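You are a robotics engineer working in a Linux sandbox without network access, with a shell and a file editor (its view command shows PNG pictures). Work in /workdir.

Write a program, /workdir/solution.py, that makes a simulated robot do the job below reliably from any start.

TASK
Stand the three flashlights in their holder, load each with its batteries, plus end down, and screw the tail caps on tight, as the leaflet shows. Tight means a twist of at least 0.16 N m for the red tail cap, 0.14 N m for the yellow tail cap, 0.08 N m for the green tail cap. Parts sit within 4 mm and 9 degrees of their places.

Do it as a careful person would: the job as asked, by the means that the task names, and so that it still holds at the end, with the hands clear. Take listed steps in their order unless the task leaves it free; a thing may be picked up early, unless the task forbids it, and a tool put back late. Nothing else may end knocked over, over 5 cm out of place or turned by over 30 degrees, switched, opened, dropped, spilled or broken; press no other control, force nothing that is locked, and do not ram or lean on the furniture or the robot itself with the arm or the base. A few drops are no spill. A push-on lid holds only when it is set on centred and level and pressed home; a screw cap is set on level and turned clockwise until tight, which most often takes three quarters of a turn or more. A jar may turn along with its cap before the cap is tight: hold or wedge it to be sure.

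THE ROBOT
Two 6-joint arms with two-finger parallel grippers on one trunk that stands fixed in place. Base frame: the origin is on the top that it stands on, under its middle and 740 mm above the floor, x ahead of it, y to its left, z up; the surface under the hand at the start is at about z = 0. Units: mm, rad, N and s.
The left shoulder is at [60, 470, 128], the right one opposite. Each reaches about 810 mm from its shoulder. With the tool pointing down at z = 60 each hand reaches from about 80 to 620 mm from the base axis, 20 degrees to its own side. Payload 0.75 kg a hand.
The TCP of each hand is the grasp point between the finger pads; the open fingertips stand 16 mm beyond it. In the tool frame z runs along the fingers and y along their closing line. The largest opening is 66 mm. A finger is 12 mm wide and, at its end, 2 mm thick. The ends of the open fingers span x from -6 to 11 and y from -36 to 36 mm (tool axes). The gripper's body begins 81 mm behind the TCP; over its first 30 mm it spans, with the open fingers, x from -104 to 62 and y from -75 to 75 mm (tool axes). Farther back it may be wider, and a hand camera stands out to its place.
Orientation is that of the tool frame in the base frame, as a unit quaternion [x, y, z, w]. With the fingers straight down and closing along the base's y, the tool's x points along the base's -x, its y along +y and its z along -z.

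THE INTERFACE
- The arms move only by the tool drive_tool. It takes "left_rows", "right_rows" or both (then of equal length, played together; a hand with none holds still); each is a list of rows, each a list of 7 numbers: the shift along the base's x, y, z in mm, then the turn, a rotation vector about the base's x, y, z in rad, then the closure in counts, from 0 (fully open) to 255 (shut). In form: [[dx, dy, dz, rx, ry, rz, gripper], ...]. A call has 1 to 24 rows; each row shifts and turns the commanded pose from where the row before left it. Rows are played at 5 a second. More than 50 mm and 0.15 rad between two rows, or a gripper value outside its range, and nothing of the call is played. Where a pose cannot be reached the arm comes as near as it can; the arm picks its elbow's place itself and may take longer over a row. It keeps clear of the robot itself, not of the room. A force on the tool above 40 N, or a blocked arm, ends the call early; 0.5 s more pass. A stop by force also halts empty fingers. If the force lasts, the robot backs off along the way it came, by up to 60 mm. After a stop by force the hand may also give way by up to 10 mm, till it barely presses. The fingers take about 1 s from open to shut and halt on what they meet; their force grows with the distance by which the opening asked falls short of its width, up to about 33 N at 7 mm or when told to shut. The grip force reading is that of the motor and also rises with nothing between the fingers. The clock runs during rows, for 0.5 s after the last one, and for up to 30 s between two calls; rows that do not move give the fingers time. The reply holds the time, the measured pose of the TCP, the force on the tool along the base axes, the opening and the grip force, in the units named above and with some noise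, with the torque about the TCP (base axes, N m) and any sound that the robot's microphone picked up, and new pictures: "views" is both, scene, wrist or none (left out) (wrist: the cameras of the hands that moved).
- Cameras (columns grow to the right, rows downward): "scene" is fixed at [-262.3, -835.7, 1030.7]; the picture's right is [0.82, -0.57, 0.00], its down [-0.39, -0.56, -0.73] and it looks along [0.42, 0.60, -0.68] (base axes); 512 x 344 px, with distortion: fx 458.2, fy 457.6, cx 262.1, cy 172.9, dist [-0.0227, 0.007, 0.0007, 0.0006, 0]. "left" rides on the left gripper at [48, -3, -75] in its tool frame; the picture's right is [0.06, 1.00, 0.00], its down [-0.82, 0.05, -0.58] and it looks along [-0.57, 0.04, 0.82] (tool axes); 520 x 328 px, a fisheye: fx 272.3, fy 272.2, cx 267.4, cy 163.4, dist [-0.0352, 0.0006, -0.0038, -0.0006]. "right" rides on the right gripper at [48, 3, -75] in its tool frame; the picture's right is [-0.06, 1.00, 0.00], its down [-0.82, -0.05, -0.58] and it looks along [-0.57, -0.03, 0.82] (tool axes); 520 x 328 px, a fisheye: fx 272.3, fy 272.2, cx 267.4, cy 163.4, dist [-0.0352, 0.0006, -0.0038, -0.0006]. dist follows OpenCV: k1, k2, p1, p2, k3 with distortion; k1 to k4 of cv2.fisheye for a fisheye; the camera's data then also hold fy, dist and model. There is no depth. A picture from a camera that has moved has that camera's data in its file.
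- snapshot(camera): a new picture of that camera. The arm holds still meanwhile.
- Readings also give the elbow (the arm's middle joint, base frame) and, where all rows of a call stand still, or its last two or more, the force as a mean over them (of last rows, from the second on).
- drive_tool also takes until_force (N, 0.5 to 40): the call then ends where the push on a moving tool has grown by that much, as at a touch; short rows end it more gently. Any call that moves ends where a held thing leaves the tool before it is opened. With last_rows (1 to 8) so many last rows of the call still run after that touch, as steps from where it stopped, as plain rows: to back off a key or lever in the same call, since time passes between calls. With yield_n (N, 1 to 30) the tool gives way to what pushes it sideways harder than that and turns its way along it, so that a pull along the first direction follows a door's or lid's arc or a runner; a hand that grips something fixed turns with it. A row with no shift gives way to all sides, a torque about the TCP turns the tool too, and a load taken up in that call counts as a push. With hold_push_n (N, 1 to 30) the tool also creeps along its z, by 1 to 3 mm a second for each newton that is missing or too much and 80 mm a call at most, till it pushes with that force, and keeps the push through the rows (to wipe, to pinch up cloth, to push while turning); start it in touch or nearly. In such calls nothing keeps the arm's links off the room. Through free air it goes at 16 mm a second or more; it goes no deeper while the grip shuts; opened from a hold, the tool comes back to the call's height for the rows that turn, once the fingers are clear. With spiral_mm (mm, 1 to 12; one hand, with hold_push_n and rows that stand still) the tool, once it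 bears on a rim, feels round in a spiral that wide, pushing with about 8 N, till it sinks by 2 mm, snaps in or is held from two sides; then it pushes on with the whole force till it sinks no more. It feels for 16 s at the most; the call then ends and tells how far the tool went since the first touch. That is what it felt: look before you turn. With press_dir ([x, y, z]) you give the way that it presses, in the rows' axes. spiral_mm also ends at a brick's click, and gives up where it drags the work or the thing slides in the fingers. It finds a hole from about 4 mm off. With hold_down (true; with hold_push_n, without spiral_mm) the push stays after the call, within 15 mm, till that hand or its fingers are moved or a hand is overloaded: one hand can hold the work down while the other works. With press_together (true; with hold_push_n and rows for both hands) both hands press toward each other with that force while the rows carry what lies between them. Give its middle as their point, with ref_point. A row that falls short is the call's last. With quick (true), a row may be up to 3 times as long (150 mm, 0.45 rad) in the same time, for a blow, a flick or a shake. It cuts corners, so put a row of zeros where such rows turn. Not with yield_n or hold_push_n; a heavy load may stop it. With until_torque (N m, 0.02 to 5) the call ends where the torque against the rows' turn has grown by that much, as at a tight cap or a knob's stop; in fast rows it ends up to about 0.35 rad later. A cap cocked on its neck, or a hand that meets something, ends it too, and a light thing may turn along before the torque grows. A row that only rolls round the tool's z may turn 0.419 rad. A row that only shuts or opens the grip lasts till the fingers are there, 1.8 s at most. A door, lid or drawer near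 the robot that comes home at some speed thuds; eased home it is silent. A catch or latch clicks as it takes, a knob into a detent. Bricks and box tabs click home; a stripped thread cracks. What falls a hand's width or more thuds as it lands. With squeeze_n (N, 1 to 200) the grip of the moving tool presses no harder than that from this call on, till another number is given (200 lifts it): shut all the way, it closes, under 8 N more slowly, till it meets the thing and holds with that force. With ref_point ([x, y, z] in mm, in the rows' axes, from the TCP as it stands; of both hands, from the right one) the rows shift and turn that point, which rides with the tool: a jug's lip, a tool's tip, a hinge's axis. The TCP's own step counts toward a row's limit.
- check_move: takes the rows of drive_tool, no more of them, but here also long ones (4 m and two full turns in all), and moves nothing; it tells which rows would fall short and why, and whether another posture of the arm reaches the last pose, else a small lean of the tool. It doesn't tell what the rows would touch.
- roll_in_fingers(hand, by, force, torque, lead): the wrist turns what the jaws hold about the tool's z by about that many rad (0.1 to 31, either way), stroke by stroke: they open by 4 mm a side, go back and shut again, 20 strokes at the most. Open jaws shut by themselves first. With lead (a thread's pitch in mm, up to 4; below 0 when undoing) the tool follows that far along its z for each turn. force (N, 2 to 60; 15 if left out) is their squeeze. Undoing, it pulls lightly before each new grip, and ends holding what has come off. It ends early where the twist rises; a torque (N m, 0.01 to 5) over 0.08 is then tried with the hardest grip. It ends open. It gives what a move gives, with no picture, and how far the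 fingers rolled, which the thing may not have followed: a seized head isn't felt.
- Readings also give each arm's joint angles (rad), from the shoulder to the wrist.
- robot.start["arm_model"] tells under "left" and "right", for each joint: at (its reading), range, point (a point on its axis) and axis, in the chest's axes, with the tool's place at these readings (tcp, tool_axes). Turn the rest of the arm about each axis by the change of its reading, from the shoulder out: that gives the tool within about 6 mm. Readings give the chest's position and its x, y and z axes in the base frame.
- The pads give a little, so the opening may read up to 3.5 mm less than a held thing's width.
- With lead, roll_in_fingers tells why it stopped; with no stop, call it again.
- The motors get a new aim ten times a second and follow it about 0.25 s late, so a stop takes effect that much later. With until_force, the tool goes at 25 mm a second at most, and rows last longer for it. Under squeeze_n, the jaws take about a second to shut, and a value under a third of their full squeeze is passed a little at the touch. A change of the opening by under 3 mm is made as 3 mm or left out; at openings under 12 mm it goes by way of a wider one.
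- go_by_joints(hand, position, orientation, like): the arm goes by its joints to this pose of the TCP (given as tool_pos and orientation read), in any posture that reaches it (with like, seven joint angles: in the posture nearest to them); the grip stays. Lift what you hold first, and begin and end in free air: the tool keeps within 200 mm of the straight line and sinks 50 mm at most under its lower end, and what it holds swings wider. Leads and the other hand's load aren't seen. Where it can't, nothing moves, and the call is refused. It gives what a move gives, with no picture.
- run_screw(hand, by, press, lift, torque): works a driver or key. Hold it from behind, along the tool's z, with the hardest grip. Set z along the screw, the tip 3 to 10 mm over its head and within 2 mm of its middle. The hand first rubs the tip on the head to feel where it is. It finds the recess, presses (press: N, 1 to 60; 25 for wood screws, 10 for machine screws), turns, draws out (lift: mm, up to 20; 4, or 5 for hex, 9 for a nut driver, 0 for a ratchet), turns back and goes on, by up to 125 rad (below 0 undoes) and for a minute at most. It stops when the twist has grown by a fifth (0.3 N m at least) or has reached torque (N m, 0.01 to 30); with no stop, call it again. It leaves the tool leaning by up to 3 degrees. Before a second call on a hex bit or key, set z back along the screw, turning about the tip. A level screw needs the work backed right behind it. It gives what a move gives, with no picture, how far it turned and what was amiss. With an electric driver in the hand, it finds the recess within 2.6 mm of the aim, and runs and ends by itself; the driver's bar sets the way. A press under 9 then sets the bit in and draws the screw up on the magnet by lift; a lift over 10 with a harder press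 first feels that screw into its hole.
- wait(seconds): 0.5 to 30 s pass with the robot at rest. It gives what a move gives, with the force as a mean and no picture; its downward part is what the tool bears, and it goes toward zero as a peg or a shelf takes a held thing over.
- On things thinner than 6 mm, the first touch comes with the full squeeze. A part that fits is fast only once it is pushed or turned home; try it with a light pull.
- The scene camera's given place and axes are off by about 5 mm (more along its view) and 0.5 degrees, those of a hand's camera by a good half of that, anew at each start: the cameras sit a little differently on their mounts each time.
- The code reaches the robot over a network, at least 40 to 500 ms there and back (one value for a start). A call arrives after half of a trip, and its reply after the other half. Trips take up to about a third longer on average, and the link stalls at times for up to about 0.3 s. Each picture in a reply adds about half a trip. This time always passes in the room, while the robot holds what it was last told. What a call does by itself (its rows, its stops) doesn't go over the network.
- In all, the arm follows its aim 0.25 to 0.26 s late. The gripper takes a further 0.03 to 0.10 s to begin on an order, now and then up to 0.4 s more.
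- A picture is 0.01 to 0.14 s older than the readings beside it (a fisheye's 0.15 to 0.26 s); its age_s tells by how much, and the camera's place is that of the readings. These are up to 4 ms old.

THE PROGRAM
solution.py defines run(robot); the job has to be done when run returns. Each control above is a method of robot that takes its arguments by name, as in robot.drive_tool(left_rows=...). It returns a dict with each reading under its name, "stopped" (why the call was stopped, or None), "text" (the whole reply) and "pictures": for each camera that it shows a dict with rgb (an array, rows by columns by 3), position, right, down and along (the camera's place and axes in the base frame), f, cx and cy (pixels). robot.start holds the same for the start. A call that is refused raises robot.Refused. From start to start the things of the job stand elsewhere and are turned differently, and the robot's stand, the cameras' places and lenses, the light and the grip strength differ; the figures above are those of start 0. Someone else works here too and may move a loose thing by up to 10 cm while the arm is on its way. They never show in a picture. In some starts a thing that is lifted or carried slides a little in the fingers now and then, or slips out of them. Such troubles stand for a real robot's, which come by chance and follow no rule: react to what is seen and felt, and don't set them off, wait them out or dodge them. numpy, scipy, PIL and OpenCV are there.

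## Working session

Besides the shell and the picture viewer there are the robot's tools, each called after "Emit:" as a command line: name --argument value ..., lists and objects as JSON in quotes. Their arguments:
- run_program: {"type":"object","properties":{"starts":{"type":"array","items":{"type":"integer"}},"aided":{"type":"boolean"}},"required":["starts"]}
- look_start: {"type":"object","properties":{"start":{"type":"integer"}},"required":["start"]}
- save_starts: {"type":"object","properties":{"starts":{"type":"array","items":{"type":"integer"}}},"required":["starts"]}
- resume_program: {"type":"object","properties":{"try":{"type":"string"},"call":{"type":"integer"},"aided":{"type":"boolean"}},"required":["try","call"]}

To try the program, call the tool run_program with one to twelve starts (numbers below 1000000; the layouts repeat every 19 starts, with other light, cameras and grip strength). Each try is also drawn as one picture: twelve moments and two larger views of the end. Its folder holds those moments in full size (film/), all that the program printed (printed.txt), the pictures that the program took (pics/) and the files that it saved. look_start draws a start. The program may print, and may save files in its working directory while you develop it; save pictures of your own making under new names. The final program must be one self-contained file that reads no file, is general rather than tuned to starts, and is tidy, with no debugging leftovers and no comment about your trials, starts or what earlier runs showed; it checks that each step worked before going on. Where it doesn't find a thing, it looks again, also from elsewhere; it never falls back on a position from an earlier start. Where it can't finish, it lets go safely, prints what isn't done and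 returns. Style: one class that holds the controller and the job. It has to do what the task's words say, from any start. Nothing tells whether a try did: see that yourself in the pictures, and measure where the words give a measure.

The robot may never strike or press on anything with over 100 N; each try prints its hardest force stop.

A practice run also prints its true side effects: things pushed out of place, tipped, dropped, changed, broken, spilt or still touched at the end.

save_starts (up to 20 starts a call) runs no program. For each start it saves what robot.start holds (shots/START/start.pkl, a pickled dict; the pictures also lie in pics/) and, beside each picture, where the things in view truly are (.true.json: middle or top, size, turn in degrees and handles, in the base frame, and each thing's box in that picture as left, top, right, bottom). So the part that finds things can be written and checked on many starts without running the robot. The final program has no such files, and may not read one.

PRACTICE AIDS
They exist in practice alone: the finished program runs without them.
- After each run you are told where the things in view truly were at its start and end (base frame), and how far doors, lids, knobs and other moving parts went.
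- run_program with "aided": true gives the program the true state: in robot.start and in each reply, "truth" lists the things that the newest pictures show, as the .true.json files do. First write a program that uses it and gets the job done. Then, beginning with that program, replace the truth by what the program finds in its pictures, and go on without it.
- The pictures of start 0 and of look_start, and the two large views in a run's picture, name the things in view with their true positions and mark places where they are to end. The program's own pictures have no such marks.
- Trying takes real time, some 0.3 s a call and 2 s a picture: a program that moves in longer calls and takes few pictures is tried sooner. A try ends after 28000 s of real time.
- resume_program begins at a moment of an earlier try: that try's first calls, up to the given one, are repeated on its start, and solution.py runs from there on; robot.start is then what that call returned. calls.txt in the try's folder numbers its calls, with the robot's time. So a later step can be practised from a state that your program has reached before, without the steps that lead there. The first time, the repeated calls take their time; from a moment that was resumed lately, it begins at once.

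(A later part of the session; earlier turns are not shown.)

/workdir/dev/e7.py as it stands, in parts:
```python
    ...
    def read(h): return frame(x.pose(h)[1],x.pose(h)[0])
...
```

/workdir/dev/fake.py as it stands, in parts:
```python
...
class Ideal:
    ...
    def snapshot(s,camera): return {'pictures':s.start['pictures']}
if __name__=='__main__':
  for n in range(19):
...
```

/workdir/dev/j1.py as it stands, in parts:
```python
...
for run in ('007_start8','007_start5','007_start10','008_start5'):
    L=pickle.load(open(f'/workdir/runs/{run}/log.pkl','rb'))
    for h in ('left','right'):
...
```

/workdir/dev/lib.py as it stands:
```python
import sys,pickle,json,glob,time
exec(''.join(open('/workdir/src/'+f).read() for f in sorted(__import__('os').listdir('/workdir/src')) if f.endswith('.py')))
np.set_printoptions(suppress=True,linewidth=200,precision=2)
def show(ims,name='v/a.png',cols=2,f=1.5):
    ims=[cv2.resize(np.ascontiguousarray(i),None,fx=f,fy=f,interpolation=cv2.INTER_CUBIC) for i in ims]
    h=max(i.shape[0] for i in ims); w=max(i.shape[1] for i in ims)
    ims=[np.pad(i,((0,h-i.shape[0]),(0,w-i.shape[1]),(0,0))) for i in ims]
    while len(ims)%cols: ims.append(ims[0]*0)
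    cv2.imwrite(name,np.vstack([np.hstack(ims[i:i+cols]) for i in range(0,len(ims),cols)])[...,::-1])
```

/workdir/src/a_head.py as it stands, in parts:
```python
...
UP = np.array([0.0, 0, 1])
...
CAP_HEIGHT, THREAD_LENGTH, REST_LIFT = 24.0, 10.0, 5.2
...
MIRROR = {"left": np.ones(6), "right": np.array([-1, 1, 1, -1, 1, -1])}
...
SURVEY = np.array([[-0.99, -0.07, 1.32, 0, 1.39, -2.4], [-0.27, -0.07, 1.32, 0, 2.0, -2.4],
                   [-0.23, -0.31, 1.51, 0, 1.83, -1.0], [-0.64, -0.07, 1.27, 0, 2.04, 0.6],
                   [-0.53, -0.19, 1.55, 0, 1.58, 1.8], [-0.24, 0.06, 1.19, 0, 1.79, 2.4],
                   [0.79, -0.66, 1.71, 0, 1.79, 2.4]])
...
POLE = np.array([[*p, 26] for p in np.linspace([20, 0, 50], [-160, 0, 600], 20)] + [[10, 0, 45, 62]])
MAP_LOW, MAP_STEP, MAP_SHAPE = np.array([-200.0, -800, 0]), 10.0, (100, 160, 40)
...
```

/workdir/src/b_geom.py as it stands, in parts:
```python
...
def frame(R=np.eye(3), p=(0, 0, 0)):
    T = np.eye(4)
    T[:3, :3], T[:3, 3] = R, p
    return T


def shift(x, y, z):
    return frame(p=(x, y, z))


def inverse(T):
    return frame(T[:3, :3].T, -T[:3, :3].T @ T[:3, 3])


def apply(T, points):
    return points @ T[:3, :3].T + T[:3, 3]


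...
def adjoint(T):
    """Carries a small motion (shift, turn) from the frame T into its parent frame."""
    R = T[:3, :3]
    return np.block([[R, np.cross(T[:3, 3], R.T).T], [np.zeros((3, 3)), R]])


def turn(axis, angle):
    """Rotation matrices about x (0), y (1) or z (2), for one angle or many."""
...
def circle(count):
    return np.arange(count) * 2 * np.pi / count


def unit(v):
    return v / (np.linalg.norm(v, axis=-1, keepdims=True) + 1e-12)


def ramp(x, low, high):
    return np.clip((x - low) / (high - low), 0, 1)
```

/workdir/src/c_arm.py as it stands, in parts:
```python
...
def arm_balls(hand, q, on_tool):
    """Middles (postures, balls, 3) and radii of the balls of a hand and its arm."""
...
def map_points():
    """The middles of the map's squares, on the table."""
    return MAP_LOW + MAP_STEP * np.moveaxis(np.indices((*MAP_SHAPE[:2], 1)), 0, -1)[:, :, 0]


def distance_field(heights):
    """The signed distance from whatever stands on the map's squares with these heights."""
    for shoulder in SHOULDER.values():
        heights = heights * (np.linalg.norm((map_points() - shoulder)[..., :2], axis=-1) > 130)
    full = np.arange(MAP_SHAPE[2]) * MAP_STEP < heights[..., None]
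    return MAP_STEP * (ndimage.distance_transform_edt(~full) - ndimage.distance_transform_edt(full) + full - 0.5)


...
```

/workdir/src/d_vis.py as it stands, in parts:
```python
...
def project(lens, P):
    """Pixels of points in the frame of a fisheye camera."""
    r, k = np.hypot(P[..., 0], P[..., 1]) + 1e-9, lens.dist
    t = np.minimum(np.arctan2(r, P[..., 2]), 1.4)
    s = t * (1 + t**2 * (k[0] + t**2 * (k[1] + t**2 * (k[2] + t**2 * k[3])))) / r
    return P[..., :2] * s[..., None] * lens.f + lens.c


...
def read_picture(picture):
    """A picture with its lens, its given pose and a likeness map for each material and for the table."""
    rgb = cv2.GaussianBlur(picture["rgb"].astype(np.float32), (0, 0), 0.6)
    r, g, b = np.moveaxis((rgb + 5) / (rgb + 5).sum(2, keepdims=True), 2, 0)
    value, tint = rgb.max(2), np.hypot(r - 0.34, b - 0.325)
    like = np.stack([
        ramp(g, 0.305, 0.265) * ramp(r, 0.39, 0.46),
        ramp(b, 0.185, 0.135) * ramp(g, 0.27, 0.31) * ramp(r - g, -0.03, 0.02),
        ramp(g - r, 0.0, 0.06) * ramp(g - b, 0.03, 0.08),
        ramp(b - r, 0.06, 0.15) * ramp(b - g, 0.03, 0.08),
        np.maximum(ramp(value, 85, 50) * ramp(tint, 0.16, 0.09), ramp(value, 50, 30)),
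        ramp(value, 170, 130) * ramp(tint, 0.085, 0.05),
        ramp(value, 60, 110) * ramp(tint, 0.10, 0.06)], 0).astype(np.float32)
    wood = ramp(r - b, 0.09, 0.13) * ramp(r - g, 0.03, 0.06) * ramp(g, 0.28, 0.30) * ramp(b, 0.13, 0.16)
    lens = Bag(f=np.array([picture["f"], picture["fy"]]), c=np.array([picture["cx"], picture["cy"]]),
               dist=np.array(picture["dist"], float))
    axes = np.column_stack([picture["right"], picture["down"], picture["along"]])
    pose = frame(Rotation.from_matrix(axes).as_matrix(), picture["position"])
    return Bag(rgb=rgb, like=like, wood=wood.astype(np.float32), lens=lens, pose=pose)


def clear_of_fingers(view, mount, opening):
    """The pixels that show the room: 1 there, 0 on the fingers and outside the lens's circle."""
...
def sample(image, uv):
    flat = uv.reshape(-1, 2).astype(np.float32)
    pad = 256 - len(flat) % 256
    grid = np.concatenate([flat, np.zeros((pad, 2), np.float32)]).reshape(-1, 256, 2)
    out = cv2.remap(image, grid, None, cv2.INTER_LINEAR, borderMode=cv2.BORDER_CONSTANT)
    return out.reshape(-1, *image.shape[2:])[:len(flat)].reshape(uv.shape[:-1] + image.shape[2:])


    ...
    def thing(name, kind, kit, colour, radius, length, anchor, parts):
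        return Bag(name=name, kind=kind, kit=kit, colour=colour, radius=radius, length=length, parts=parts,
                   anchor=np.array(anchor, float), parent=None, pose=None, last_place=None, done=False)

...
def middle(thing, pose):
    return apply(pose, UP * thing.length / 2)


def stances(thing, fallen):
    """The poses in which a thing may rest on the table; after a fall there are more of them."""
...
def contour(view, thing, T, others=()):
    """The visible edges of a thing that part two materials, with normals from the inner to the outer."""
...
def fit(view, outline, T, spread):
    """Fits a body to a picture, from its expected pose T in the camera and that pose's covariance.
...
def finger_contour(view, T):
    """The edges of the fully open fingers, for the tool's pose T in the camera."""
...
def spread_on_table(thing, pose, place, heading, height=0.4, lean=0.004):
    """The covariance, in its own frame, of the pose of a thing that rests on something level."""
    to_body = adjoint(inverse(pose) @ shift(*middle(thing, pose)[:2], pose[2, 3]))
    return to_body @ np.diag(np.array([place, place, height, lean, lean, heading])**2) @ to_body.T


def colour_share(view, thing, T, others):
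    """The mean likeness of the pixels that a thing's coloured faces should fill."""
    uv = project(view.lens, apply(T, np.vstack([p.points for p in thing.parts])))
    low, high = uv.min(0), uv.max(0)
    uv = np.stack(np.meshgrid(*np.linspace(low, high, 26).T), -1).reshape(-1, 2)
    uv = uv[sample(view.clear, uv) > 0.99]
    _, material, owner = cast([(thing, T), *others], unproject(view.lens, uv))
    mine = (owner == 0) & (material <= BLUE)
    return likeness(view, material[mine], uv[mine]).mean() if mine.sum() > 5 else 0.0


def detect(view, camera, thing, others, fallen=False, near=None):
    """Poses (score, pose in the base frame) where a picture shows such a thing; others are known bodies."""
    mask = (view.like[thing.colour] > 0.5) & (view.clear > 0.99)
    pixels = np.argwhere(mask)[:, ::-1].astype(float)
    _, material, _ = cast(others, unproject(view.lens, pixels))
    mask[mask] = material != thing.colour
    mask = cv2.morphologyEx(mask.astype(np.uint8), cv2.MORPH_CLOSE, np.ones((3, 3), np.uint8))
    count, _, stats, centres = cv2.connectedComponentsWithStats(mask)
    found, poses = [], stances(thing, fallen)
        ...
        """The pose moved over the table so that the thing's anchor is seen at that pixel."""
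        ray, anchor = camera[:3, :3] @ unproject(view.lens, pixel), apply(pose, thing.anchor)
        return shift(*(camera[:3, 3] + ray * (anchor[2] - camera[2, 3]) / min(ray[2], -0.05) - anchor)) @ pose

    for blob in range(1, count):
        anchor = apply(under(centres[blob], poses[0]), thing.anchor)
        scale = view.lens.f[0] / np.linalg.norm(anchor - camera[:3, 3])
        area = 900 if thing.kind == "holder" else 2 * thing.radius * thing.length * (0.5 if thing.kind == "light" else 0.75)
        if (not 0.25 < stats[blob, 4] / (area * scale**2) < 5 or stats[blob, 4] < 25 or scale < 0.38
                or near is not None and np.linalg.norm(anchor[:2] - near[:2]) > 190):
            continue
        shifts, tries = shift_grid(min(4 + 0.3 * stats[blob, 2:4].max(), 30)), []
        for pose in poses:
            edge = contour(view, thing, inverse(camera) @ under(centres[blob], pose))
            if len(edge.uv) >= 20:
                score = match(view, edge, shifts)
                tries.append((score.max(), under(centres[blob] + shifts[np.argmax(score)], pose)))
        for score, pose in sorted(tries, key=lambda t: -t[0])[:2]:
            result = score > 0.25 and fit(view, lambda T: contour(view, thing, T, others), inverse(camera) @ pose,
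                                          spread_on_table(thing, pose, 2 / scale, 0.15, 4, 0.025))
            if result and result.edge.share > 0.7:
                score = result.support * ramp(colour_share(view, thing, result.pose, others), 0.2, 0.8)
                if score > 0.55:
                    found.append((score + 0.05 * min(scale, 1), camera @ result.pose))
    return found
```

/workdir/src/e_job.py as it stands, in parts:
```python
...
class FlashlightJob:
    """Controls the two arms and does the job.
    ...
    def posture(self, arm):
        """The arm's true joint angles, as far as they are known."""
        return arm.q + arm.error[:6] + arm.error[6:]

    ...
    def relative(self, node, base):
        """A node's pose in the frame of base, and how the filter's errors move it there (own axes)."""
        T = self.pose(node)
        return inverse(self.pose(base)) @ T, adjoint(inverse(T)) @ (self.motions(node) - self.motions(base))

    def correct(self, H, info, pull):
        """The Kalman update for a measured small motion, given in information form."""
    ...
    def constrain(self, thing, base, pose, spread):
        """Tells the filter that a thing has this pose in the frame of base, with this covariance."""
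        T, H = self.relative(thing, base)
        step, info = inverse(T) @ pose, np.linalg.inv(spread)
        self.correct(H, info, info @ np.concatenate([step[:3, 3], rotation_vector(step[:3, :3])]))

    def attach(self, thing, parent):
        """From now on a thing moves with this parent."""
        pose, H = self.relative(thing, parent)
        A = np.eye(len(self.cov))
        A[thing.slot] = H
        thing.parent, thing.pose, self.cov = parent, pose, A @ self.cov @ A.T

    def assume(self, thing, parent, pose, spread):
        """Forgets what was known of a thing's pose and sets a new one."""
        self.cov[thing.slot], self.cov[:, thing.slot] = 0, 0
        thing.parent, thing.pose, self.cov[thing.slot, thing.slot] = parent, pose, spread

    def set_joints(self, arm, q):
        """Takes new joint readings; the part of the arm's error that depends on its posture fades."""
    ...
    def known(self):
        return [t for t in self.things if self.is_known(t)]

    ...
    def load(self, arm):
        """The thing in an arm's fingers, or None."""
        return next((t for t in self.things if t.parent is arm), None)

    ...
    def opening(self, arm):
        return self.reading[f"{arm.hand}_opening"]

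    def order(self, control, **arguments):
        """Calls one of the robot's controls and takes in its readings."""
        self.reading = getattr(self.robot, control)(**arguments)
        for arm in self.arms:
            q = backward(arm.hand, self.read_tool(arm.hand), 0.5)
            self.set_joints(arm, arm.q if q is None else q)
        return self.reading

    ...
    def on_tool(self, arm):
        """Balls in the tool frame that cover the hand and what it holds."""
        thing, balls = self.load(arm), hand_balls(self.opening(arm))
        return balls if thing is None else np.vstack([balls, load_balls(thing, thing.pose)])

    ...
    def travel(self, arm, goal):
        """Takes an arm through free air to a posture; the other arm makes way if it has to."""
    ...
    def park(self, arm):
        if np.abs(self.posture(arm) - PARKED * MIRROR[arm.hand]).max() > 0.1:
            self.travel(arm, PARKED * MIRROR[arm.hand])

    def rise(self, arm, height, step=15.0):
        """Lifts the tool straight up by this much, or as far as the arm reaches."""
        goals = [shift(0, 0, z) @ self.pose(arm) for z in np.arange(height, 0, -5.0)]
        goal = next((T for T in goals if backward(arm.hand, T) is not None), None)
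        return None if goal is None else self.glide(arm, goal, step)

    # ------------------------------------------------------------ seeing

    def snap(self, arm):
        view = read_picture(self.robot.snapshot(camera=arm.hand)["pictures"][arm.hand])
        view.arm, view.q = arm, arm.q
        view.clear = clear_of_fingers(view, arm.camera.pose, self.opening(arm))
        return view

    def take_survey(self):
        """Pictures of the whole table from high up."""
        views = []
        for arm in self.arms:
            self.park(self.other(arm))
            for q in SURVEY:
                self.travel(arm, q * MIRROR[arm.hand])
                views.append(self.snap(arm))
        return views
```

Emit:
run_program --starts '[19,20,21,22,25,27,29,32,34,36]' --aided true

```text
start 19: the program ran to its end; ended at 66 s after 33 calls; force stops 0; side effects: none; picture: runs/013_start19/film.png
truly, at the start (base frame, mm): flashlight holder middle [309.0, -76.0, 14.0], turned -87.0 degrees; red flashlight middle [181.0, -400.0, 84.0], turned -123.0 degrees; d cell middle [256.0, 227.0, 22.0], turned -116.0 degrees; d cell middle [230.0, 174.0, 22.0], turned -116.0 degrees; yellow flashlight middle [142.0, -18.0, 98.0], turned 9.0 degrees; c cell middle [141.0, -162.0, 18.0], turned -94.0 degrees; c cell middle [138.0, -213.0, 18.0], turned -94.0 degrees; c cell middle [134.0, -265.0, 18.0], turned -94.0 degrees; green flashlight middle [201.0, 92.0, 73.0], turned 47.0 degrees; penlight cell middle [294.0, 307.0, 12.0], turned -116.0 degrees; penlight cell middle [277.0, 271.0, 12.0], turned -116.0 degrees; red tail cap middle [414.0, 241.0, 12.0], turned 117.0 degrees; yellow tail cap middle [320.0, -360.0, 12.0], turned -141.0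 degrees; green tail cap middle [461.0, -121.0, 12.0], turned -170.0 degrees; battery rest middle [260.0, 235.0, 4.0], turned -116.0 degrees; flashlight leaflet middle [628.0, -12.0, 133.0], turned -97.0 degrees
truly, at the end (base frame, mm): flashlight holder middle [309.0, -76.0, 14.0], turned -87.0 degrees; red flashlight middle [181.0, -400.0, 84.0], turned -123.0 degrees; d cell middle [256.0, 227.0, 22.0], turned -116.0 degrees; d cell middle [230.0, 174.0, 22.0], turned -116.0 degrees; yellow flashlight middle [142.0, -18.0, 98.0], turned 9.0 degrees; c cell middle [141.0, -162.0, 18.0], turned -94.0 degrees; c cell middle [138.0, -213.0, 18.0], turned -94.0 degrees; c cell middle [134.0, -265.0, 18.0], turned -94.0 degrees; green flashlight middle [201.0, 92.0, 73.0], turned 47.0 degrees; penlight cell middle [294.0, 307.0, 12.0], turned -116.0 degrees; penlight cell middle [277.0, 271.0, 12.0], turned -116.0 degrees; red tail cap middle [414.0, 241.0, 12.0], turned 117.0 degrees; yellow tail cap middle [320.0, -360.0, 12.0], turned -141.0 degrees; green tail cap middle [461.0, -121.0, 12.0], turned -170.0 degrees; door plate middle [315.0, 535.0, 50.0], turned 0.0 degrees; side plate middle [315.0, 485.0, 50.0], turned 0.0 degrees
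34 65.9

start 20: the program ran to its end; ended at 80 s after 33 calls; force stops 0; side effects: none; picture: runs/013_start20/film.png
truly, at the start (base frame, mm): flashlight holder middle [284.0, 40.0, 14.0], turned -83.0 degrees; red flashlight middle [456.0, -201.0, 84.0], turned -180.0 degrees; d cell middle [284.0, 328.0, 22.0], turned -64.0 degrees; d cell middle [310.0, 275.0, 22.0], turned -64.0 degrees; yellow flashlight middle [423.0, 164.0, 98.0], turned 125.0 degrees; c cell middle [263.0, -170.0, 18.0], turned -95.0 degrees; c cell middle [258.0, -221.0, 18.0], turned -95.0 degrees; c cell middle [254.0, -273.0, 18.0], turned -95.0 degrees; green flashlight middle [414.0, 51.0, 73.0], turned -150.0 degrees; penlight cell middle [245.0, 408.0, 12.0], turned -64.0 degrees; penlight cell middle [262.0, 372.0, 12.0], turned -64.0 degrees; red tail cap middle [145.0, -1.0, 12.0], turned -11.0 degrees; yellow tail cap middle [148.0, -163.0, 12.0], turned 155.0 degrees; green tail cap middle [435.0, -285.0, 12.0], turned -81.0 degrees; battery rest middle [280.0, 337.0, 4.0], turned -64.0 degrees; battery rest middle [258.0, -221.0, 4.0], turned -95.0 degrees
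truly, at the end (base frame, mm): flashlight holder middle [284.0, 40.0, 14.0], turned -83.0 degrees; red flashlight middle [456.0, -201.0, 84.0], turned -180.0 degrees; d cell middle [284.0, 328.0, 22.0], turned -64.0 degrees; d cell middle [310.0, 275.0, 22.0], turned -64.0 degrees; yellow flashlight middle [423.0, 164.0, 98.0], turned 125.0 degrees; c cell middle [263.0, -170.0, 18.0], turned -95.0 degrees; c cell middle [258.0, -221.0, 18.0], turned -95.0 degrees; c cell middle [254.0, -273.0, 18.0], turned -95.0 degrees; green flashlight middle [414.0, 51.0, 73.0], turned -150.0 degrees; penlight cell middle [245.0, 408.0, 12.0], turned -64.0 degrees; penlight cell middle [262.0, 372.0, 12.0], turned -64.0 degrees; red tail cap middle [145.0, -1.0, 12.0], turned -11.0 degrees; yellow tail cap middle [148.0, -163.0, 12.0], turned 155.0 degrees; green tail cap middle [435.0, -285.0, 12.0], turned -81.0 degrees; side plate middle [315.0, 585.0, 50.0], turned 0.0 degrees; door plate middle [315.0, 635.0, 50.0], turned 0.0 degrees
34 79.6

start 21: the program ran to its end; ended at 71 s after 33 calls; force stops 0; side effects: none; picture: runs/013_start21/film.png
truly, at the start (base frame, mm): flashlight holder middle [310.0, -28.0, 14.0], turned -89.0 degrees; red flashlight middle [446.0, -83.0, 84.0], turned -178.0 degrees; d cell middle [268.0, 211.0, 22.0], turned -88.0 degrees; d cell middle [270.0, 152.0, 22.0], turned -88.0 degrees; yellow flashlight middle [459.0, 238.0, 98.0], turned -127.0 degrees; c cell middle [166.0, -231.0, 18.0], turned -113.0 degrees; c cell middle [146.0, -278.0, 18.0], turned -113.0 degrees; c cell middle [126.0, -326.0, 18.0], turned -113.0 degrees; green flashlight middle [446.0, 73.0, 73.0], turned -131.0 degrees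; penlight cell middle [265.0, 300.0, 12.0], turned -88.0 degrees; penlight cell middle [266.0, 261.0, 12.0], turned -88.0 degrees; red tail cap middle [99.0, 232.0, 12.0], turned 48.0 degrees; yellow tail cap middle [192.0, -31.0, 12.0], turned 40.0 degrees; green tail cap middle [418.0, -298.0, 12.0], turned 36.0 degrees; battery rest middle [268.0, 221.0, 4.0], turned -88.0 degrees; battery rest middle [146.0, -278.0, 4.0], turned -113.0 degrees
truly, at the end (base frame, mm): flashlight holder middle [310.0, -28.0, 14.0], turned -89.0 degrees; red flashlight middle [446.0, -83.0, 84.0], turned -178.0 degrees; d cell middle [268.0, 211.0, 22.0], turned -88.0 degrees; d cell middle [270.0, 152.0, 22.0], turned -88.0 degrees; yellow flashlight middle [459.0, 238.0, 98.0], turned -127.0 degrees; c cell middle [166.0, -231.0, 18.0], turned -113.0 degrees; c cell middle [146.0, -278.0, 18.0], turned -113.0 degrees; c cell middle [126.0, -326.0, 18.0], turned -113.0 degrees; green flashlight middle [446.0, 73.0, 73.0], turned -131.0 degrees; penlight cell middle [265.0, 300.0, 12.0], turned -88.0 degrees; penlight cell middle [266.0, 261.0, 12.0], turned -88.0 degrees; red tail cap middle [99.0, 232.0, 12.0], turned 48.0 degrees; yellow tail cap middle [192.0, -31.0, 12.0], turned 40.0 degrees; green tail cap middle [418.0, -298.0, 12.0], turned 36.0 degrees; side plate middle [315.0, 535.0, 50.0], turned 0.0 degrees; door plate middle [315.0, 585.0, 50.0], turned 0.0 degrees
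34 70.5

start 22: the program ran to its end; ended at 66 s after 32 calls; force stops 0; side effects: none; picture: runs/013_start22/film.png
truly, at the start (base frame, mm): flashlight holder middle [302.0, -64.0, 14.0], turned 173.0 degrees; red flashlight middle [397.0, -209.0, 84.0], turned -126.0 degrees; d cell middle [145.0, 210.0, 22.0], turned -78.0 degrees; d cell middle [157.0, 152.0, 22.0], turned -78.0 degrees; yellow flashlight middle [433.0, 348.0, 98.0], turned -22.0 degrees; c cell middle [269.0, -185.0, 18.0], turned -102.0 degrees; c cell middle [258.0, -236.0, 18.0], turned -102.0 degrees; c cell middle [248.0, -286.0, 18.0], turned -102.0 degrees; green flashlight middle [343.0, 184.0, 73.0], turned -171.0 degrees; penlight cell middle [126.0, 297.0, 12.0], turned -78.0 degrees; penlight cell middle [135.0, 258.0, 12.0], turned -78.0 degrees; red tail cap middle [324.0, 77.0, 12.0], turned 161.0 degrees; yellow tail cap middle [247.0, -420.0, 12.0], turned 34.0 degrees; green tail cap middle [456.0, 143.0, 12.0], turned -58.0 degrees; battery rest middle [258.0, -235.0, 4.0], turned -102.0 degrees; flashlight leaflet middle [644.0, 8.0, 133.0], turned -91.0 degrees
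truly, at the end (base frame, mm): flashlight holder middle [302.0, -64.0, 14.0], turned 173.0 degrees; red flashlight middle [397.0, -209.0, 84.0], turned -126.0 degrees; d cell middle [145.0, 210.0, 22.0], turned -78.0 degrees; d cell middle [157.0, 152.0, 22.0], turned -78.0 degrees; yellow flashlight middle [433.0, 348.0, 98.0], turned -22.0 degrees; c cell middle [269.0, -185.0, 18.0], turned -102.0 degrees; c cell middle [258.0, -236.0, 18.0], turned -102.0 degrees; c cell middle [248.0, -286.0, 18.0], turned -102.0 degrees; green flashlight middle [343.0, 184.0, 73.0], turned -171.0 degrees; penlight cell middle [126.0, 297.0, 12.0], turned -78.0 degrees; penlight cell middle [135.0, 258.0, 12.0], turned -78.0 degrees; red tail cap middle [324.0, 77.0, 12.0], turned 161.0 degrees; yellow tail cap middle [247.0, -420.0, 12.0], turned 34.0 degrees; green tail cap middle [456.0, 143.0, 12.0], turned -58.0 degrees; side plate middle [315.0, 535.0, 50.0], turned 0.0 degrees; door plate middle [315.0, 585.0, 50.0], turned 0.0 degrees
33 66.0

start 25: the program ran to its end; ended at 69 s after 32 calls; force stops 0; side effects: none; picture: runs/013_start25/film.png
truly, at the start (base frame, mm): flashlight holder middle [248.0, -113.0, 14.0], turned -93.0 degrees; red flashlight middle [358.0, -367.0, 84.0], turned -144.0 degrees; d cell middle [195.0, 154.0, 22.0], turned -93.0 degrees; d cell middle [192.0, 95.0, 22.0], turned -93.0 degrees; yellow flashlight middle [365.0, -112.0, 98.0], turned 47.0 degrees; c cell middle [223.0, -295.0, 18.0], turned -85.0 degrees; c cell middle [227.0, -347.0, 18.0], turned -85.0 degrees; c cell middle [232.0, -398.0, 18.0], turned -85.0 degrees; green flashlight middle [537.0, 71.0, 73.0], turned 8.0 degrees;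 penlight cell middle [200.0, 243.0, 12.0], turned -93.0 degrees; penlight cell middle [198.0, 203.0, 12.0], turned -93.0 degrees; red tail cap middle [470.0, 115.0, 12.0], turned -28.0 degrees; yellow tail cap middle [114.0, -220.0, 12.0], turned -58.0 degrees; green tail cap middle [399.0, -33.0, 12.0], turned 37.0 degrees; battery rest middle [195.0, 163.0, 4.0], turned -93.0 degrees; flashlight leaflet middle [554.0, -190.0, 133.0], turned -91.0 degrees
truly, at the end (base frame, mm): flashlight holder middle [248.0, -113.0, 14.0], turned -93.0 degrees; red flashlight middle [358.0, -367.0, 84.0], turned -144.0 degrees; d cell middle [195.0, 154.0, 22.0], turned -93.0 degrees; d cell middle [192.0, 95.0, 22.0], turned -93.0 degrees; yellow flashlight middle [365.0, -112.0, 98.0], turned 47.0 degrees; c cell middle [223.0, -295.0, 18.0], turned -85.0 degrees; c cell middle [227.0, -347.0, 18.0], turned -85.0 degrees; c cell middle [232.0, -398.0, 18.0], turned -85.0 degrees; green flashlight middle [537.0, 71.0, 73.0], turned 8.0 degrees; penlight cell middle [200.0, 243.0, 12.0], turned -93.0 degrees; penlight cell middle [198.0, 203.0, 12.0], turned -93.0 degrees; red tail cap middle [470.0, 115.0, 12.0], turned -28.0 degrees; yellow tail cap middle [114.0, -220.0, 12.0], turned -58.0 degrees; green tail cap middle [399.0, -33.0, 12.0], turned 37.0 degrees; door plate middle [265.0, 485.0, 50.0], turned 0.0 degrees; side plate middle [265.0, 435.0, 50.0], turned 0.0 degrees
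33 68.3

start 27: the program ran to its end; ended at 78 s after 32 calls; force stops 0; side effects: none; picture: runs/013_start27/film.png
truly, at the start (base frame, mm): flashlight holder middle [280.0, -137.0, 14.0], turned -153.0 degrees; red flashlight middle [335.0, -560.0, 84.0], turned 136.0 degrees; d cell middle [130.0, 78.0, 22.0], turned -95.0 degrees; d cell middle [125.0, 19.0, 22.0], turned -95.0 degrees; yellow flashlight middle [278.0, 156.0, 98.0], turned -32.0 degrees; c cell middle [310.0, -297.0, 18.0], turned -106.0 degrees; c cell middle [295.0, -347.0, 18.0], turned -106.0 degrees; c cell middle [280.0, -396.0, 18.0], turned -106.0 degrees; green flashlight middle [486.0, 112.0, 73.0], turned 105.0 degrees; penlight cell middle [138.0, 167.0, 12.0], turned -95.0 degrees; penlight cell middle [135.0, 127.0, 12.0], turned -95.0 degrees; red tail cap middle [403.0, 152.0, 12.0], turned 80.0 degrees; yellow tail cap middle [505.0, -292.0, 12.0], turned 96.0 degrees; green tail cap middle [439.0, -319.0, 12.0], turned -50.0 degrees; battery rest middle [131.0, 87.0, 4.0], turned -95.0 degrees; battery rest middle [295.0, -346.0, 4.0], turned -106.0 degrees
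truly, at the end (base frame, mm): flashlight holder middle [280.0, -137.0, 14.0], turned -153.0 degrees; red flashlight middle [335.0, -560.0, 84.0], turned 136.0 degrees; d cell middle [130.0, 78.0, 22.0], turned -95.0 degrees; d cell middle [125.0, 19.0, 22.0], turned -95.0 degrees; yellow flashlight middle [278.0, 156.0, 98.0], turned -32.0 degrees; c cell middle [310.0, -297.0, 18.0], turned -106.0 degrees; c cell middle [295.0, -347.0, 18.0], turned -106.0 degrees; c cell middle [280.0, -396.0, 18.0], turned -106.0 degrees; green flashlight middle [486.0, 112.0, 73.0], turned 105.0 degrees; penlight cell middle [138.0, 167.0, 12.0], turned -95.0 degrees; penlight cell middle [135.0, 127.0, 12.0], turned -95.0 degrees; red tail cap middle [403.0, 152.0, 12.0], turned 80.0 degrees; yellow tail cap middle [505.0, -292.0, 12.0], turned 96.0 degrees; green tail cap middle [439.0, -319.0, 12.0], turned -50.0 degrees; door plate middle [315.0, 485.0, 50.0], turned 0.0 degrees; side plate middle [315.0, 435.0, 50.0], turned 0.0 degrees
33 77.4

start 29: the program ran to its end; ended at 82 s after 33 calls; force stops 0; side effects: none; picture: runs/013_start29/film.png
truly, at the start (base frame, mm): flashlight holder middle [222.0, -60.0, 14.0], turned -2.0 degrees; red flashlight middle [459.0, -444.0, 84.0], turned 122.0 degrees; d cell middle [266.0, 142.0, 22.0], turned -78.0 degrees; d cell middle [278.0, 84.0, 22.0], turned -78.0 degrees; yellow flashlight middle [151.0, 97.0, 98.0], turned -178.0 degrees; c cell middle [245.0, -266.0, 18.0], turned -110.0 degrees; c cell middle [227.0, -315.0, 18.0], turned -110.0 degrees; c cell middle [210.0, -363.0, 18.0], turned -110.0 degrees; green flashlight middle [448.0, 213.0, 73.0], turned -22.0 degrees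; penlight cell middle [248.0, 229.0, 12.0], turned -78.0 degrees; penlight cell middle [256.0, 190.0, 12.0], turned -78.0 degrees; red tail cap middle [380.0, 218.0, 12.0], turned -11.0 degrees; yellow tail cap middle [259.0, -160.0, 12.0], turned 83.0 degrees; green tail cap middle [329.0, -276.0, 12.0], turned 26.0 degrees; battery rest middle [264.0, 151.0, 4.0], turned -78.0 degrees; flashlight leaflet middle [543.0, -91.0, 133.0], turned -86.0 degrees
truly, at the end (base frame, mm): flashlight holder middle [222.0, -60.0, 14.0], turned -2.0 degrees; red flashlight middle [459.0, -444.0, 84.0], turned 122.0 degrees; d cell middle [266.0, 142.0, 22.0], turned -78.0 degrees; d cell middle [278.0, 84.0, 22.0], turned -78.0 degrees; yellow flashlight middle [151.0, 97.0, 98.0], turned -178.0 degrees; c cell middle [245.0, -266.0, 18.0], turned -110.0 degrees; c cell middle [227.0, -315.0, 18.0], turned -110.0 degrees; c cell middle [210.0, -363.0, 18.0], turned -110.0 degrees; green flashlight middle [448.0, 213.0, 73.0], turned -22.0 degrees; penlight cell middle [248.0, 229.0, 12.0], turned -78.0 degrees; penlight cell middle [256.0, 190.0, 12.0], turned -78.0 degrees; red tail cap middle [380.0, 218.0, 12.0], turned -11.0 degrees; yellow tail cap middle [259.0, -160.0, 12.0], turned 83.0 degrees; green tail cap middle [329.0, -276.0, 12.0], turned 26.0 degrees; door plate middle [315.0, 535.0, 50.0], turned 0.0 degrees; side plate middle [315.0, 485.0, 50.0], turned 0.0 degrees
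34 81.4

start 32: the program ran to its end; ended at 65 s after 32 calls; force stops 0; side effects: none; picture: runs/013_start32/film.png
truly, at the start (base frame, mm): flashlight holder middle [130.0, -137.0, 14.0], turned -166.0 degrees; red flashlight middle [384.0, -273.0, 84.0], turned 174.0 degrees; d cell middle [121.0, 151.0, 22.0], turned -104.0 degrees; d cell middle [106.0, 94.0, 22.0], turned -104.0 degrees; yellow flashlight middle [129.0, 3.0, 98.0], turned 20.0 degrees; c cell middle [250.0, -314.0, 18.0], turned -68.0 degrees; c cell middle [270.0, -362.0, 18.0], turned -68.0 degrees; c cell middle [290.0, -410.0, 18.0], turned -68.0 degrees; green flashlight middle [360.0, 293.0, 73.0], turned 58.0 degrees; penlight cell middle [142.0, 238.0, 12.0], turned -104.0 degrees; penlight cell middle [133.0, 199.0, 12.0], turned -104.0 degrees; red tail cap middle [301.0, 73.0, 12.0], turned 152.0 degrees; yellow tail cap middle [76.0, -318.0, 12.0], turned 18.0 degrees; green tail cap middle [308.0, -71.0, 12.0], turned -99.0 degrees; side plate middle [265.0, 485.0, 50.0], turned 0.0 degrees; door plate middle [265.0, 535.0, 50.0], turned 0.0 degrees
truly, at the end (base frame, mm): flashlight holder middle [130.0, -137.0, 14.0], turned -166.0 degrees; red flashlight middle [384.0, -273.0, 84.0], turned 174.0 degrees; d cell middle [121.0, 151.0, 22.0], turned -104.0 degrees; d cell middle [106.0, 94.0, 22.0], turned -104.0 degrees; yellow flashlight middle [129.0, 3.0, 98.0], turned 20.0 degrees; c cell middle [250.0, -314.0, 18.0], turned -68.0 degrees; c cell middle [270.0, -362.0, 18.0], turned -68.0 degrees; c cell middle [290.0, -410.0, 18.0], turned -68.0 degrees; green flashlight middle [360.0, 293.0, 73.0], turned 58.0 degrees; penlight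 cell middle [142.0, 238.0, 12.0], turned -104.0 degrees; penlight cell middle [133.0, 199.0, 12.0], turned -104.0 degrees; red tail cap middle [301.0, 73.0, 12.0], turned 152.0 degrees; yellow tail cap middle [76.0, -318.0, 12.0], turned 18.0 degrees; green tail cap middle [308.0, -71.0, 12.0], turned -99.0 degrees; door plate middle [265.0, 535.0, 50.0], turned 0.0 degrees; side plate middle [265.0, 485.0, 50.0], turned 0.0 degrees
33 64.4

start 34: the program ran to its end; ended at 65 s after 33 calls; force stops 0; side effects: none; picture: runs/013_start34/film.png
truly, at the start (base frame, mm): flashlight holder middle [151.0, -232.0, 14.0], turned -130.0 degrees; red flashlight middle [463.0, -331.0, 84.0], turned -169.0 degrees; d cell middle [256.0, 52.0, 22.0], turned -114.0 degrees; d cell middle [232.0, -2.0, 22.0], turned -114.0 degrees; yellow flashlight middle [450.0, 52.0, 98.0], turned -56.0 degrees; c cell middle [296.0, -463.0, 18.0], turned -91.0 degrees; c cell middle [295.0, -515.0, 18.0], turned -91.0 degrees; c cell middle [295.0, -566.0, 18.0], turned -91.0 degrees; green flashlight middle [384.0, 166.0, 73.0], turned -145.0 degrees; penlight cell middle [293.0, 133.0, 12.0], turned -114.0 degrees; penlight cell middle [276.0, 97.0, 12.0], turned -114.0 degrees; red tail cap middle [430.0, -242.0, 12.0], turned -139.0 degrees; yellow tail cap middle [369.0, -396.0, 12.0], turned -168.0 degrees; green tail cap middle [215.0, -594.0, 12.0], turned 57.0 degrees; door plate middle [315.0, 385.0, 50.0], turned 0.0 degrees; steel cup middle [460.0, 462.0, 35.0], turned -70.0 degrees
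truly, at the end (base frame, mm): flashlight holder middle [151.0, -232.0, 14.0], turned -130.0 degrees; red flashlight middle [463.0, -331.0, 84.0], turned -169.0 degrees; d cell middle [256.0, 52.0, 22.0], turned -114.0 degrees; d cell middle [232.0, -2.0, 22.0], turned -114.0 degrees; yellow flashlight middle [450.0, 52.0, 98.0], turned -56.0 degrees; c cell middle [296.0, -463.0, 18.0], turned -91.0 degrees; c cell middle [295.0, -515.0, 18.0], turned -91.0 degrees; c cell middle [295.0, -566.0, 18.0], turned -91.0 degrees; green flashlight middle [384.0, 166.0, 73.0], turned -145.0 degrees; penlight cell middle [293.0, 133.0, 12.0], turned -114.0 degrees; penlight cell middle [276.0, 97.0, 12.0], turned -114.0 degrees; red tail cap middle [430.0, -242.0, 12.0], turned -139.0 degrees; yellow tail cap middle [369.0, -396.0, 12.0], turned -168.0 degrees; green tail cap middle [215.0, -594.0, 12.0], turned 57.0 degrees; door plate middle [315.0, 385.0, 50.0], turned 0.0 degrees; short pot bar middle [315.0, 435.0, 25.0], turned 0.0 degrees
34 64.7

start 36: the program ran to its end; ended at 68 s after 33 calls; force stops 0; side effects: none; picture: runs/013_start36/film.png
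truly, at the start (base frame, mm): flashlight holder middle [201.0, 10.0, 14.0], turned 4.0 degrees; red flashlight middle [467.0, -349.0, 84.0], turned 1.0 degrees; d cell middle [262.0, 243.0, 22.0], turned -90.0 degrees; d cell middle [261.0, 183.0, 22.0], turned -90.0 degrees; yellow flashlight middle [357.0, 177.0, 98.0], turned -59.0 degrees; c cell middle [239.0, -104.0, 18.0], turned -83.0 degrees; c cell middle [245.0, -156.0, 18.0], turned -83.0 degrees; c cell middle [251.0, -207.0, 18.0], turned -83.0 degrees; green flashlight middle [23.0, 164.0, 73.0], turned -67.0 degrees; penlight cell middle [262.0, 332.0, 12.0], turned -90.0 degrees; penlight cell middle [262.0, 292.0, 12.0], turned -90.0 degrees; red tail cap middle [346.0, -123.0, 12.0], turned -63.0 degrees; yellow tail cap middle [206.0, -396.0, 12.0], turned 85.0 degrees; green tail cap middle [379.0, -193.0, 12.0], turned -166.0 degrees; battery rest middle [245.0, -155.0, 4.0], turned -83.0 degrees; battery rest middle [262.0, 252.0, 4.0], turned -90.0 degrees
truly, at the end (base frame, mm): flashlight holder middle [201.0, 10.0, 14.0], turned 4.0 degrees; red flashlight middle [467.0, -349.0, 84.0], turned 1.0 degrees; d cell middle [262.0, 243.0, 22.0], turned -90.0 degrees; d cell middle [261.0, 183.0, 22.0], turned -90.0 degrees; yellow flashlight middle [357.0, 177.0, 98.0], turned -59.0 degrees; c cell middle [239.0, -104.0, 18.0], turned -83.0 degrees; c cell middle [245.0, -156.0, 18.0], turned -83.0 degrees; c cell middle [251.0, -207.0, 18.0], turned -83.0 degrees; green flashlight middle [23.0, 164.0, 73.0], turned -67.0 degrees; penlight cell middle [262.0, 332.0, 12.0], turned -90.0 degrees; penlight cell middle [262.0, 292.0, 12.0], turned -90.0 degrees; red tail cap middle [346.0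, -123.0, 12.0], turned -63.0 degrees; yellow tail cap middle [206.0, -396.0, 12.0], turned 85.0 degrees; green tail cap middle [379.0, -193.0, 12.0], turned -166.0 degrees; side plate middle [265.0, 535.0, 50.0], turned 0.0 degrees; door plate middle [265.0, 585.0, 50.0], turned 0.0 degrees
34 68.0
```

```bash
cd /workdir && python - <<'E'
s=open('src/e_job.py').read()
i=s.index('    # ------------------------------------------------------------ seeing')
s=s[:i]+'''    # ------------------------------------------------------------ seeing

    def snap(self, arm):
        view = read_picture(self.robot.snapshot(camera=arm.hand)["pictures"][arm.hand])
        other = self.other(arm)
        P, radius = arm_balls(other.hand, self.posture(other), self.on_tool(other))
        view.arm, view.q, view.screens = arm, arm.q, np.vstack([POLE, np.column_stack([P[0], radius])])
        view.clear = clear_of_fingers(view, arm.camera.pose, self.opening(arm))
        return view

    def bodies(self, view, skip=None):
        """The known things with their poses in a picture's camera, its arm being where it took it."""
        self.set_joints(view.arm, view.q)
        into = inverse(self.pose(view.arm.camera))
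        return [(t, into @ self.pose(t)) for t in self.known() if t is not skip]

    def measure(self, view, thing, extra=0.0):
        """Fits a thing to a picture near its expected pose, with some extra covariance; or None."""
        others = self.bodies(view, thing)
        T, H = self.relative(thing, view.arm.camera)
        spread = H @ self.cov @ H.T + extra + np.diag([1e-2] * 3 + [1e-6] * 3)
        result = fit(view, lambda pose: contour(view, thing, pose, others), T,
                     1.5 * spread + picture_doubt(thing, T, UP * thing.length / 2))
        if result is None or result.count < 12:
            return result and Bag(support=0.0, surprise=0.0)
        damp = np.linalg.inv(np.eye(6) + result.info @ picture_doubt(thing, T, result.edge.points[result.borne].mean(0)))
        info, pull = damp @ result.info, damp @ result.pull
        push = np.linalg.solve(np.eye(6) + info @ spread, pull)
        return Bag(H=H, info=info, pull=pull, support=result.support, surprise=push @ spread @ push, edge=result.edge)

    def track(self, view, thing):
        """Follows a thing in a picture: True if it is seen, False if it is gone, None if that can't be told."""
        first = self.measure(view, thing)
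        if first is None:
            return None
        if first.support < 0.65 or first.surprise > 25:
            extra = self.looseness(thing)
            second = self.measure(view, thing, extra)
            if second and second.support > max(0.55, first.support + 0.2 * (first.surprise < 25) - 0.05):
                self.cov[thing.slot, thing.slot] += extra
                self.correct(second.H, second.info, second.pull)
                return True
        if first.support > 0.4 and first.surprise < 25:
            self.correct(first.H, first.info, first.pull)
            return True
        eye, goal = self.pose(view.arm.camera)[:3, 3], middle(thing, self.pose(thing))
        ray = np.linspace(eye, goal, 30)[:, None]
        if (np.linalg.norm(ray - view.screens[:, :3], axis=2) < view.screens[:, 3] + 30).any():
            return None
        share = colour_share(view, thing, self.relative(thing, view.arm.camera)[0], self.bodies(view, thing))
        return False if share is not None and share < 0.15 else None

    def looseness(self, thing):
        """The covariance of a small unforeseen move of a thing."""
        if thing.parent is None:
            return spread_on_table(thing, thing.pose, 10, 0.15)
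        if thing.parent.kind == "arm":
            about_fingers = adjoint(inverse(thing.pose))
            return about_fingers @ np.diag(np.array([4, 0.5, 4, 0.03, 0.2, 0.1])**2) @ about_fingers.T
        return np.diag(np.array([1, 1, 3, 0.02, 0.02, 0.05])**2)

    def rest_on_table(self, thing, lift=0.0, doubt=0.4):
        """Tells the filter that a thing stands or lies on the table, in the way that it seems to."""
        pose = self.pose(thing)
        stance = min(stances(thing, True), key=lambda T: abs(T[2, 2] - pose[2, 2]))
        axis, centre = pose[:3, 2], middle(thing, pose)
        wanted = unit(axis * [1, 1, 0]) * np.hypot(*stance[:2, 2]) + UP * stance[2, 2]
        level = frame(Rotation.align_vectors(wanted, axis)[0].as_matrix() @ pose[:3, :3])
        level[:3, 3] = [*centre[:2], middle(thing, stance)[2] + lift] - middle(thing, level)
        self.constrain(thing, None, level, spread_on_table(thing, level, 300, 3, doubt))

    def find(self, thing, views, fallen=False):
        """Looks for a thing in some pictures and, if it is there, begins to track it."""
        found = []
        for view in views:
            others = self.bodies(view)
            found += [Bag(score=score, pose=pose, view=view, at=middle(thing, pose)[:2])
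                      for score, pose in detect(view, self.pose(view.arm.camera), thing, others, fallen)]
        taken = [middle(t, self.pose(t))[:2] for t in self.known() if t.parent is None]
        found = [f for f in found if f.at[0] < 620 and all(np.linalg.norm(f.at - at) > 12 for at in taken)]
        if not found:
            return False
        near = 18 if thing.kind == "cell" else 50
        best = max(found, key=lambda f: 2 * f.score + sum(
            max([g.score - 0.4 for g in found if g.view is view and np.linalg.norm(g.at - f.at) < near] + [0]) for view in views))
        self.set_joints(best.view.arm, best.view.q)
        self.assume(thing, best.view.arm.camera, inverse(self.pose(best.view.arm.camera)) @ best.pose, np.zeros((6, 6)))
        first = self.measure(best.view, thing, np.diag([9.0] * 3 + [1e-3] * 3))
        self.cov[thing.slot, thing.slot] = np.diag([1e3] * 3 + [0.05, 0.05, 0.05 if thing.kind in ("holder", "light") else 1e-4])
        if first is None or first.support < 0.4:
            thing.pose = None
            return False
        self.correct(first.H, first.info, first.pull)
        self.attach(thing, None)
        for _ in range(2):
            self.rest_on_table(thing, *(() if thing.kind != "cell" else (2.5, 3.0) if fallen else (REST_LIFT, 0.6)))
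        for view in views:
            if view is not best.view:
                result = self.measure(view, thing)
                if result and result.support > 0.5 and result.surprise < 25:
                    self.correct(result.H, result.info, result.pull)
        return True

    def calibrate_mount(self, arm, views):
        """Finds how the camera sits on the hand from the open fingers, which all its pictures share."""
        mine = [view for view in views if view.arm is arm]
        view = read_picture(dict(mine[0].picture, rgb=np.percentile([v.rgb for v in mine], 65, axis=0)))
        view.clear = np.pad(np.ones(np.array(view.wood.shape) - 6, np.float32), 3)
        T, H = self.relative(arm, arm.camera)
        result = fit(view, lambda pose: finger_contour(view, pose), T, H @ self.cov @ H.T + np.eye(6) * 1e-8)
        if result and result.support > 0.5:
            damp = np.linalg.inv(np.eye(6) + result.info @ np.diag(np.array([0.3, 0.2, 0.5, 0.006, 0.006, 0.006])**2))
            self.correct(H, damp @ result.info, damp @ result.pull)

    def map_obstacles(self, views):
        """Marks as taken whatever part of the table is neither seen bare nor explained by a known thing."""
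        points = map_points()
        bare = np.zeros(MAP_SHAPE[:2], bool)
        for view in views:
            self.set_joints(view.arm, view.q)
            P = apply(inverse(self.pose(view.arm.camera)), points)
            seen = cv2.erode(((view.wood > 0.4) * view.clear).astype(np.float32), np.ones((3, 3)))
            bare |= (sample(seen, project(view.lens, P)) > 0.9) & (P[..., 2] > 0) & (np.linalg.norm(P, axis=-1) < 720)
        self.bare = bare
        explained = np.zeros_like(bare)
        for t in self.known():
            local = np.abs(apply(inverse(self.pose(t)), points) - UP * t.length / 2)
            explained |= ((local[..., 0] < 160) & (local[..., 1] < 80) if t is self.holder else
                          np.hypot(local[..., 0], local[..., 1]) < t.radius + 35 if t.kind != "cell" else
                          np.linalg.norm(local, axis=-1) < 80)
        taken = ndimage.binary_opening(~bare & ~explained, np.ones((3, 3)))
        self.field = distance_field(taken * 100.0)
        self.taken = taken

    def take_survey(self):
        """Pictures of the whole table from high up."""
        views = []
        for arm in self.arms:
            self.park(self.other(arm))
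            for q in SURVEY:
                self.travel(arm, q * MIRROR[arm.hand])
                views.append(self.snap(arm))
        return views
'''
open('src/e_job.py','w').write(s)
s=open('src/d_vis.py').read()
s=s.replace("return Bag(rgb=rgb, like=like,","return Bag(picture=picture, rgb=rgb, like=like,")
s=s.replace('''if mine.sum() > 5 else 0.0''','''if mine.sum() > 25 else None''')
s=s.replace('''should fill."""''','''should fill, or None if too few show."""''')
s=s.replace("ramp(colour_share(view, thing, result.pose, others), 0.2, 0.8)","ramp(colour_share(view, thing, result.pose, others) or 0, 0.2, 0.8)")
s=s.replace('''def colour_share(''','''def picture_doubt(thing, T, point):
    """The covariance of the errors that stay in a fit around this point of a thing, however sharp the picture."""
    ray = point - inverse(T)[:3, 3]
    far, doubt = np.linalg.norm(ray), np.eye(6) * 0.005**2
    doubt[:3, :3] = np.eye(3) * (0.1 + far / 1200)**2 + np.outer(ray, ray) * ((0.15 + far / 1100) / thing.radius)**2
    return adjoint(shift(*point)) @ doubt @ adjoint(shift(*point)).T


def colour_share(''')
s=s.replace("def detect(view, camera, thing, others, fallen=False, near=None):","def detect(view, camera, thing, others, fallen):")
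s=s.replace('''        if (not 0.25 < stats[blob, 4] / (area * scale**2) < 5 or stats[blob, 4] < 25 or scale < 0.38
                or near is not None and np.linalg.norm(anchor[:2] - near[:2]) > 190):
''','''        if not 0.25 < stats[blob, 4] / (area * scale**2) < 5 or stats[blob, 4] < 25 or scale < 0.38:
''')
open('src/d_vis.py','w').write(s)
E
cat > dev/sv.py <<'E'
from lib import *
class Replay:
    def __init__(s,run): s.L=pickle.load(open(f'/workdir/runs/{run}/log.pkl','rb')); s.start=s.L[0][2]; s.i=0
    def __getattr__(s,n):
        def f(**k): s.i+=1; assert s.L[s.i][0]==n,(s.i,n,s.L[s.i][0]); return s.L[s.i][2]
        return f
def survey_views(run):
    r=Replay(run); j=FlashlightJob(r); V=[]; tr=list(r.start.get('truth',[]))
    while r.i+1<len(r.L) and len(V)<14:
        n,k,rep=r.L[r.i+1]
        if n=='snapshot': V.append(j.snap(j.arms[k['camera']=='right'])); tr+=rep.get('truth',[])
        else: j.order(n)
    T={(t['name'],tuple(t['centre'])):t for t in tr}
    return j,V,list(T.values())
def tname(t): return {'D':'d cell','C':'c cell','AA':'penlight cell'}[t.kit.cell] if t.kind=='cell' else 'flashlight holder' if t.kind=='holder' else t.name
def report(j,T):
    A=[];B=[];N=[]
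    for t in j.things:
        if t.pose is None: print('  MISSING',t.name); continue
        c=middle(t,j.pose(t)); g=min((x for x in T if x['name']==tname(t)),key=lambda x:np.linalg.norm(c-x['centre'])); A.append(c); B.append(g['centre']); N.append((t,g))
    A=np.array(A);B=np.array(B); a=A[:,:2]-A[:,:2].mean(0); b=B[:,:2]-B[:,:2].mean(0); th=np.arctan2((a[:,0]*b[:,1]-a[:,1]*b[:,0]).sum(),(a*b).sum())
    res=np.linalg.norm(a@turn(2,th)[:2,:2].T-b,axis=1)
    yaw=[]
    for t,g in N:
        P=j.pose(t); y=np.degrees(np.arctan2(P[1,0],P[0,0]))
        if t.kind=='holder': yaw.append((y-g['yaw']+180)%360-180)
        if t.kind=='light': yaw.append((y-g['yaw']+30)%60-30)
        if t.kind=='cell': yaw.append((np.degrees(np.arctan2(P[1,2],P[0,2]))-g['yaw']-90+180)%360-180)
    print('  err',np.linalg.norm(A-B,axis=1).round().astype(int),'res',res.round(1),'yaw',np.round(yaw).astype(int))
def overlay(j,v,f=1.0):
    im=v.picture['rgb'].copy() if f==1 else cv2.resize(v.picture['rgb'],None,fx=f,fy=f,interpolation=cv2.INTER_CUBIC)
    for t,T in j.bodies(v):
        e=contour(v,t,T,j.bodies(v,t))
        for u in e.uv: cv2.circle(im,tuple(np.round(((u+0.5)*f-0.5)*16).astype(int)),8,(0,255,255),-1,cv2.LINE_AA,4)
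    return im
if __name__=='__main__':
    maps=[]
    for run in sys.argv[1:]:
        t0=time.time(); j,V,T=survey_views(run); m0=[a.camera.pose.copy() for a in j.arms]
        for a in j.arms: j.calibrate_mount(a,V)
        print(run,[(inverse(m)@a.camera.pose)[:3,3] for m,a in zip(m0,j.arms)])
        for t in sorted(j.things,key=lambda t:['holder','light','cap','cell'].index(t.kind)): j.find(t,V)
        report(j,T); print('  ',[(a.error[:6]*1e3).round() for a in j.arms],round(time.time()-t0))
        j.map_obstacles(V); im=np.stack([j.taken*255,j.bare*160,j.bare*0],-1).astype(np.uint8)[::-1,::-1].copy()
        for t in T:
            if 'leaflet' in t['name']:
                pts=np.array(t['centre'][:2])+np.array([(-210,-96),(210,-96),(210,96),(-210,96)])@turn(2,np.radians(t['yaw']))[:2,:2].T
                cv2.polylines(im,[np.array([(159-(p[1]+800)/10,99-(p[0]+200)/10) for p in pts]).astype(np.int32)],True,(0,0,255))
        maps.append(im)
        show([overlay(j,v) for v in V],f'v/sv_{run}.png',4,1)
    show(maps,'v/a.png',4,3)
E
python dev/sv.py 013_start19 013_start20
```

```text
013_start19 [array([ 1.15, -1.17,  7.01]), array([6.68, 2.  , 1.1 ])]
  err [ 4  5  3 14 13  4  4 13 12 13  3  4 11 11] res [6.6 3.8 8.9 7.5 8.  5.9 5.2 7.5 8.1 9.  6.6 7.2 4.5 4.9] yaw [  -1    0 -180  180   -1 -173 -180  180    0  180 -180]
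   [array([ 9., -6., 16.,  2., -6., 43.]), array([-28.,   0.,   6.,  84.,  -6., -30.])] 31
013_start20 [array([-1.94, -1.5 ,  3.47]), array([ 1.34, -0.73, -1.9 ])]
  err [ 5  5  3  3  3  5  4  8  8  7  4  8 11  3] res [ 3.9  3.   3.7  2.5  2.5  2.3  4.7  7.5  7.3  7.2  2.9  6.1 10.9  2.4] yaw [   0    0   -1    0    0 -179  179 -177    1  180    0]
   [array([  9.,  -2.,   8., -43., -11., -25.]), array([ -7.,   2.,   5.,  -5.,  25., -20.])] 33
```

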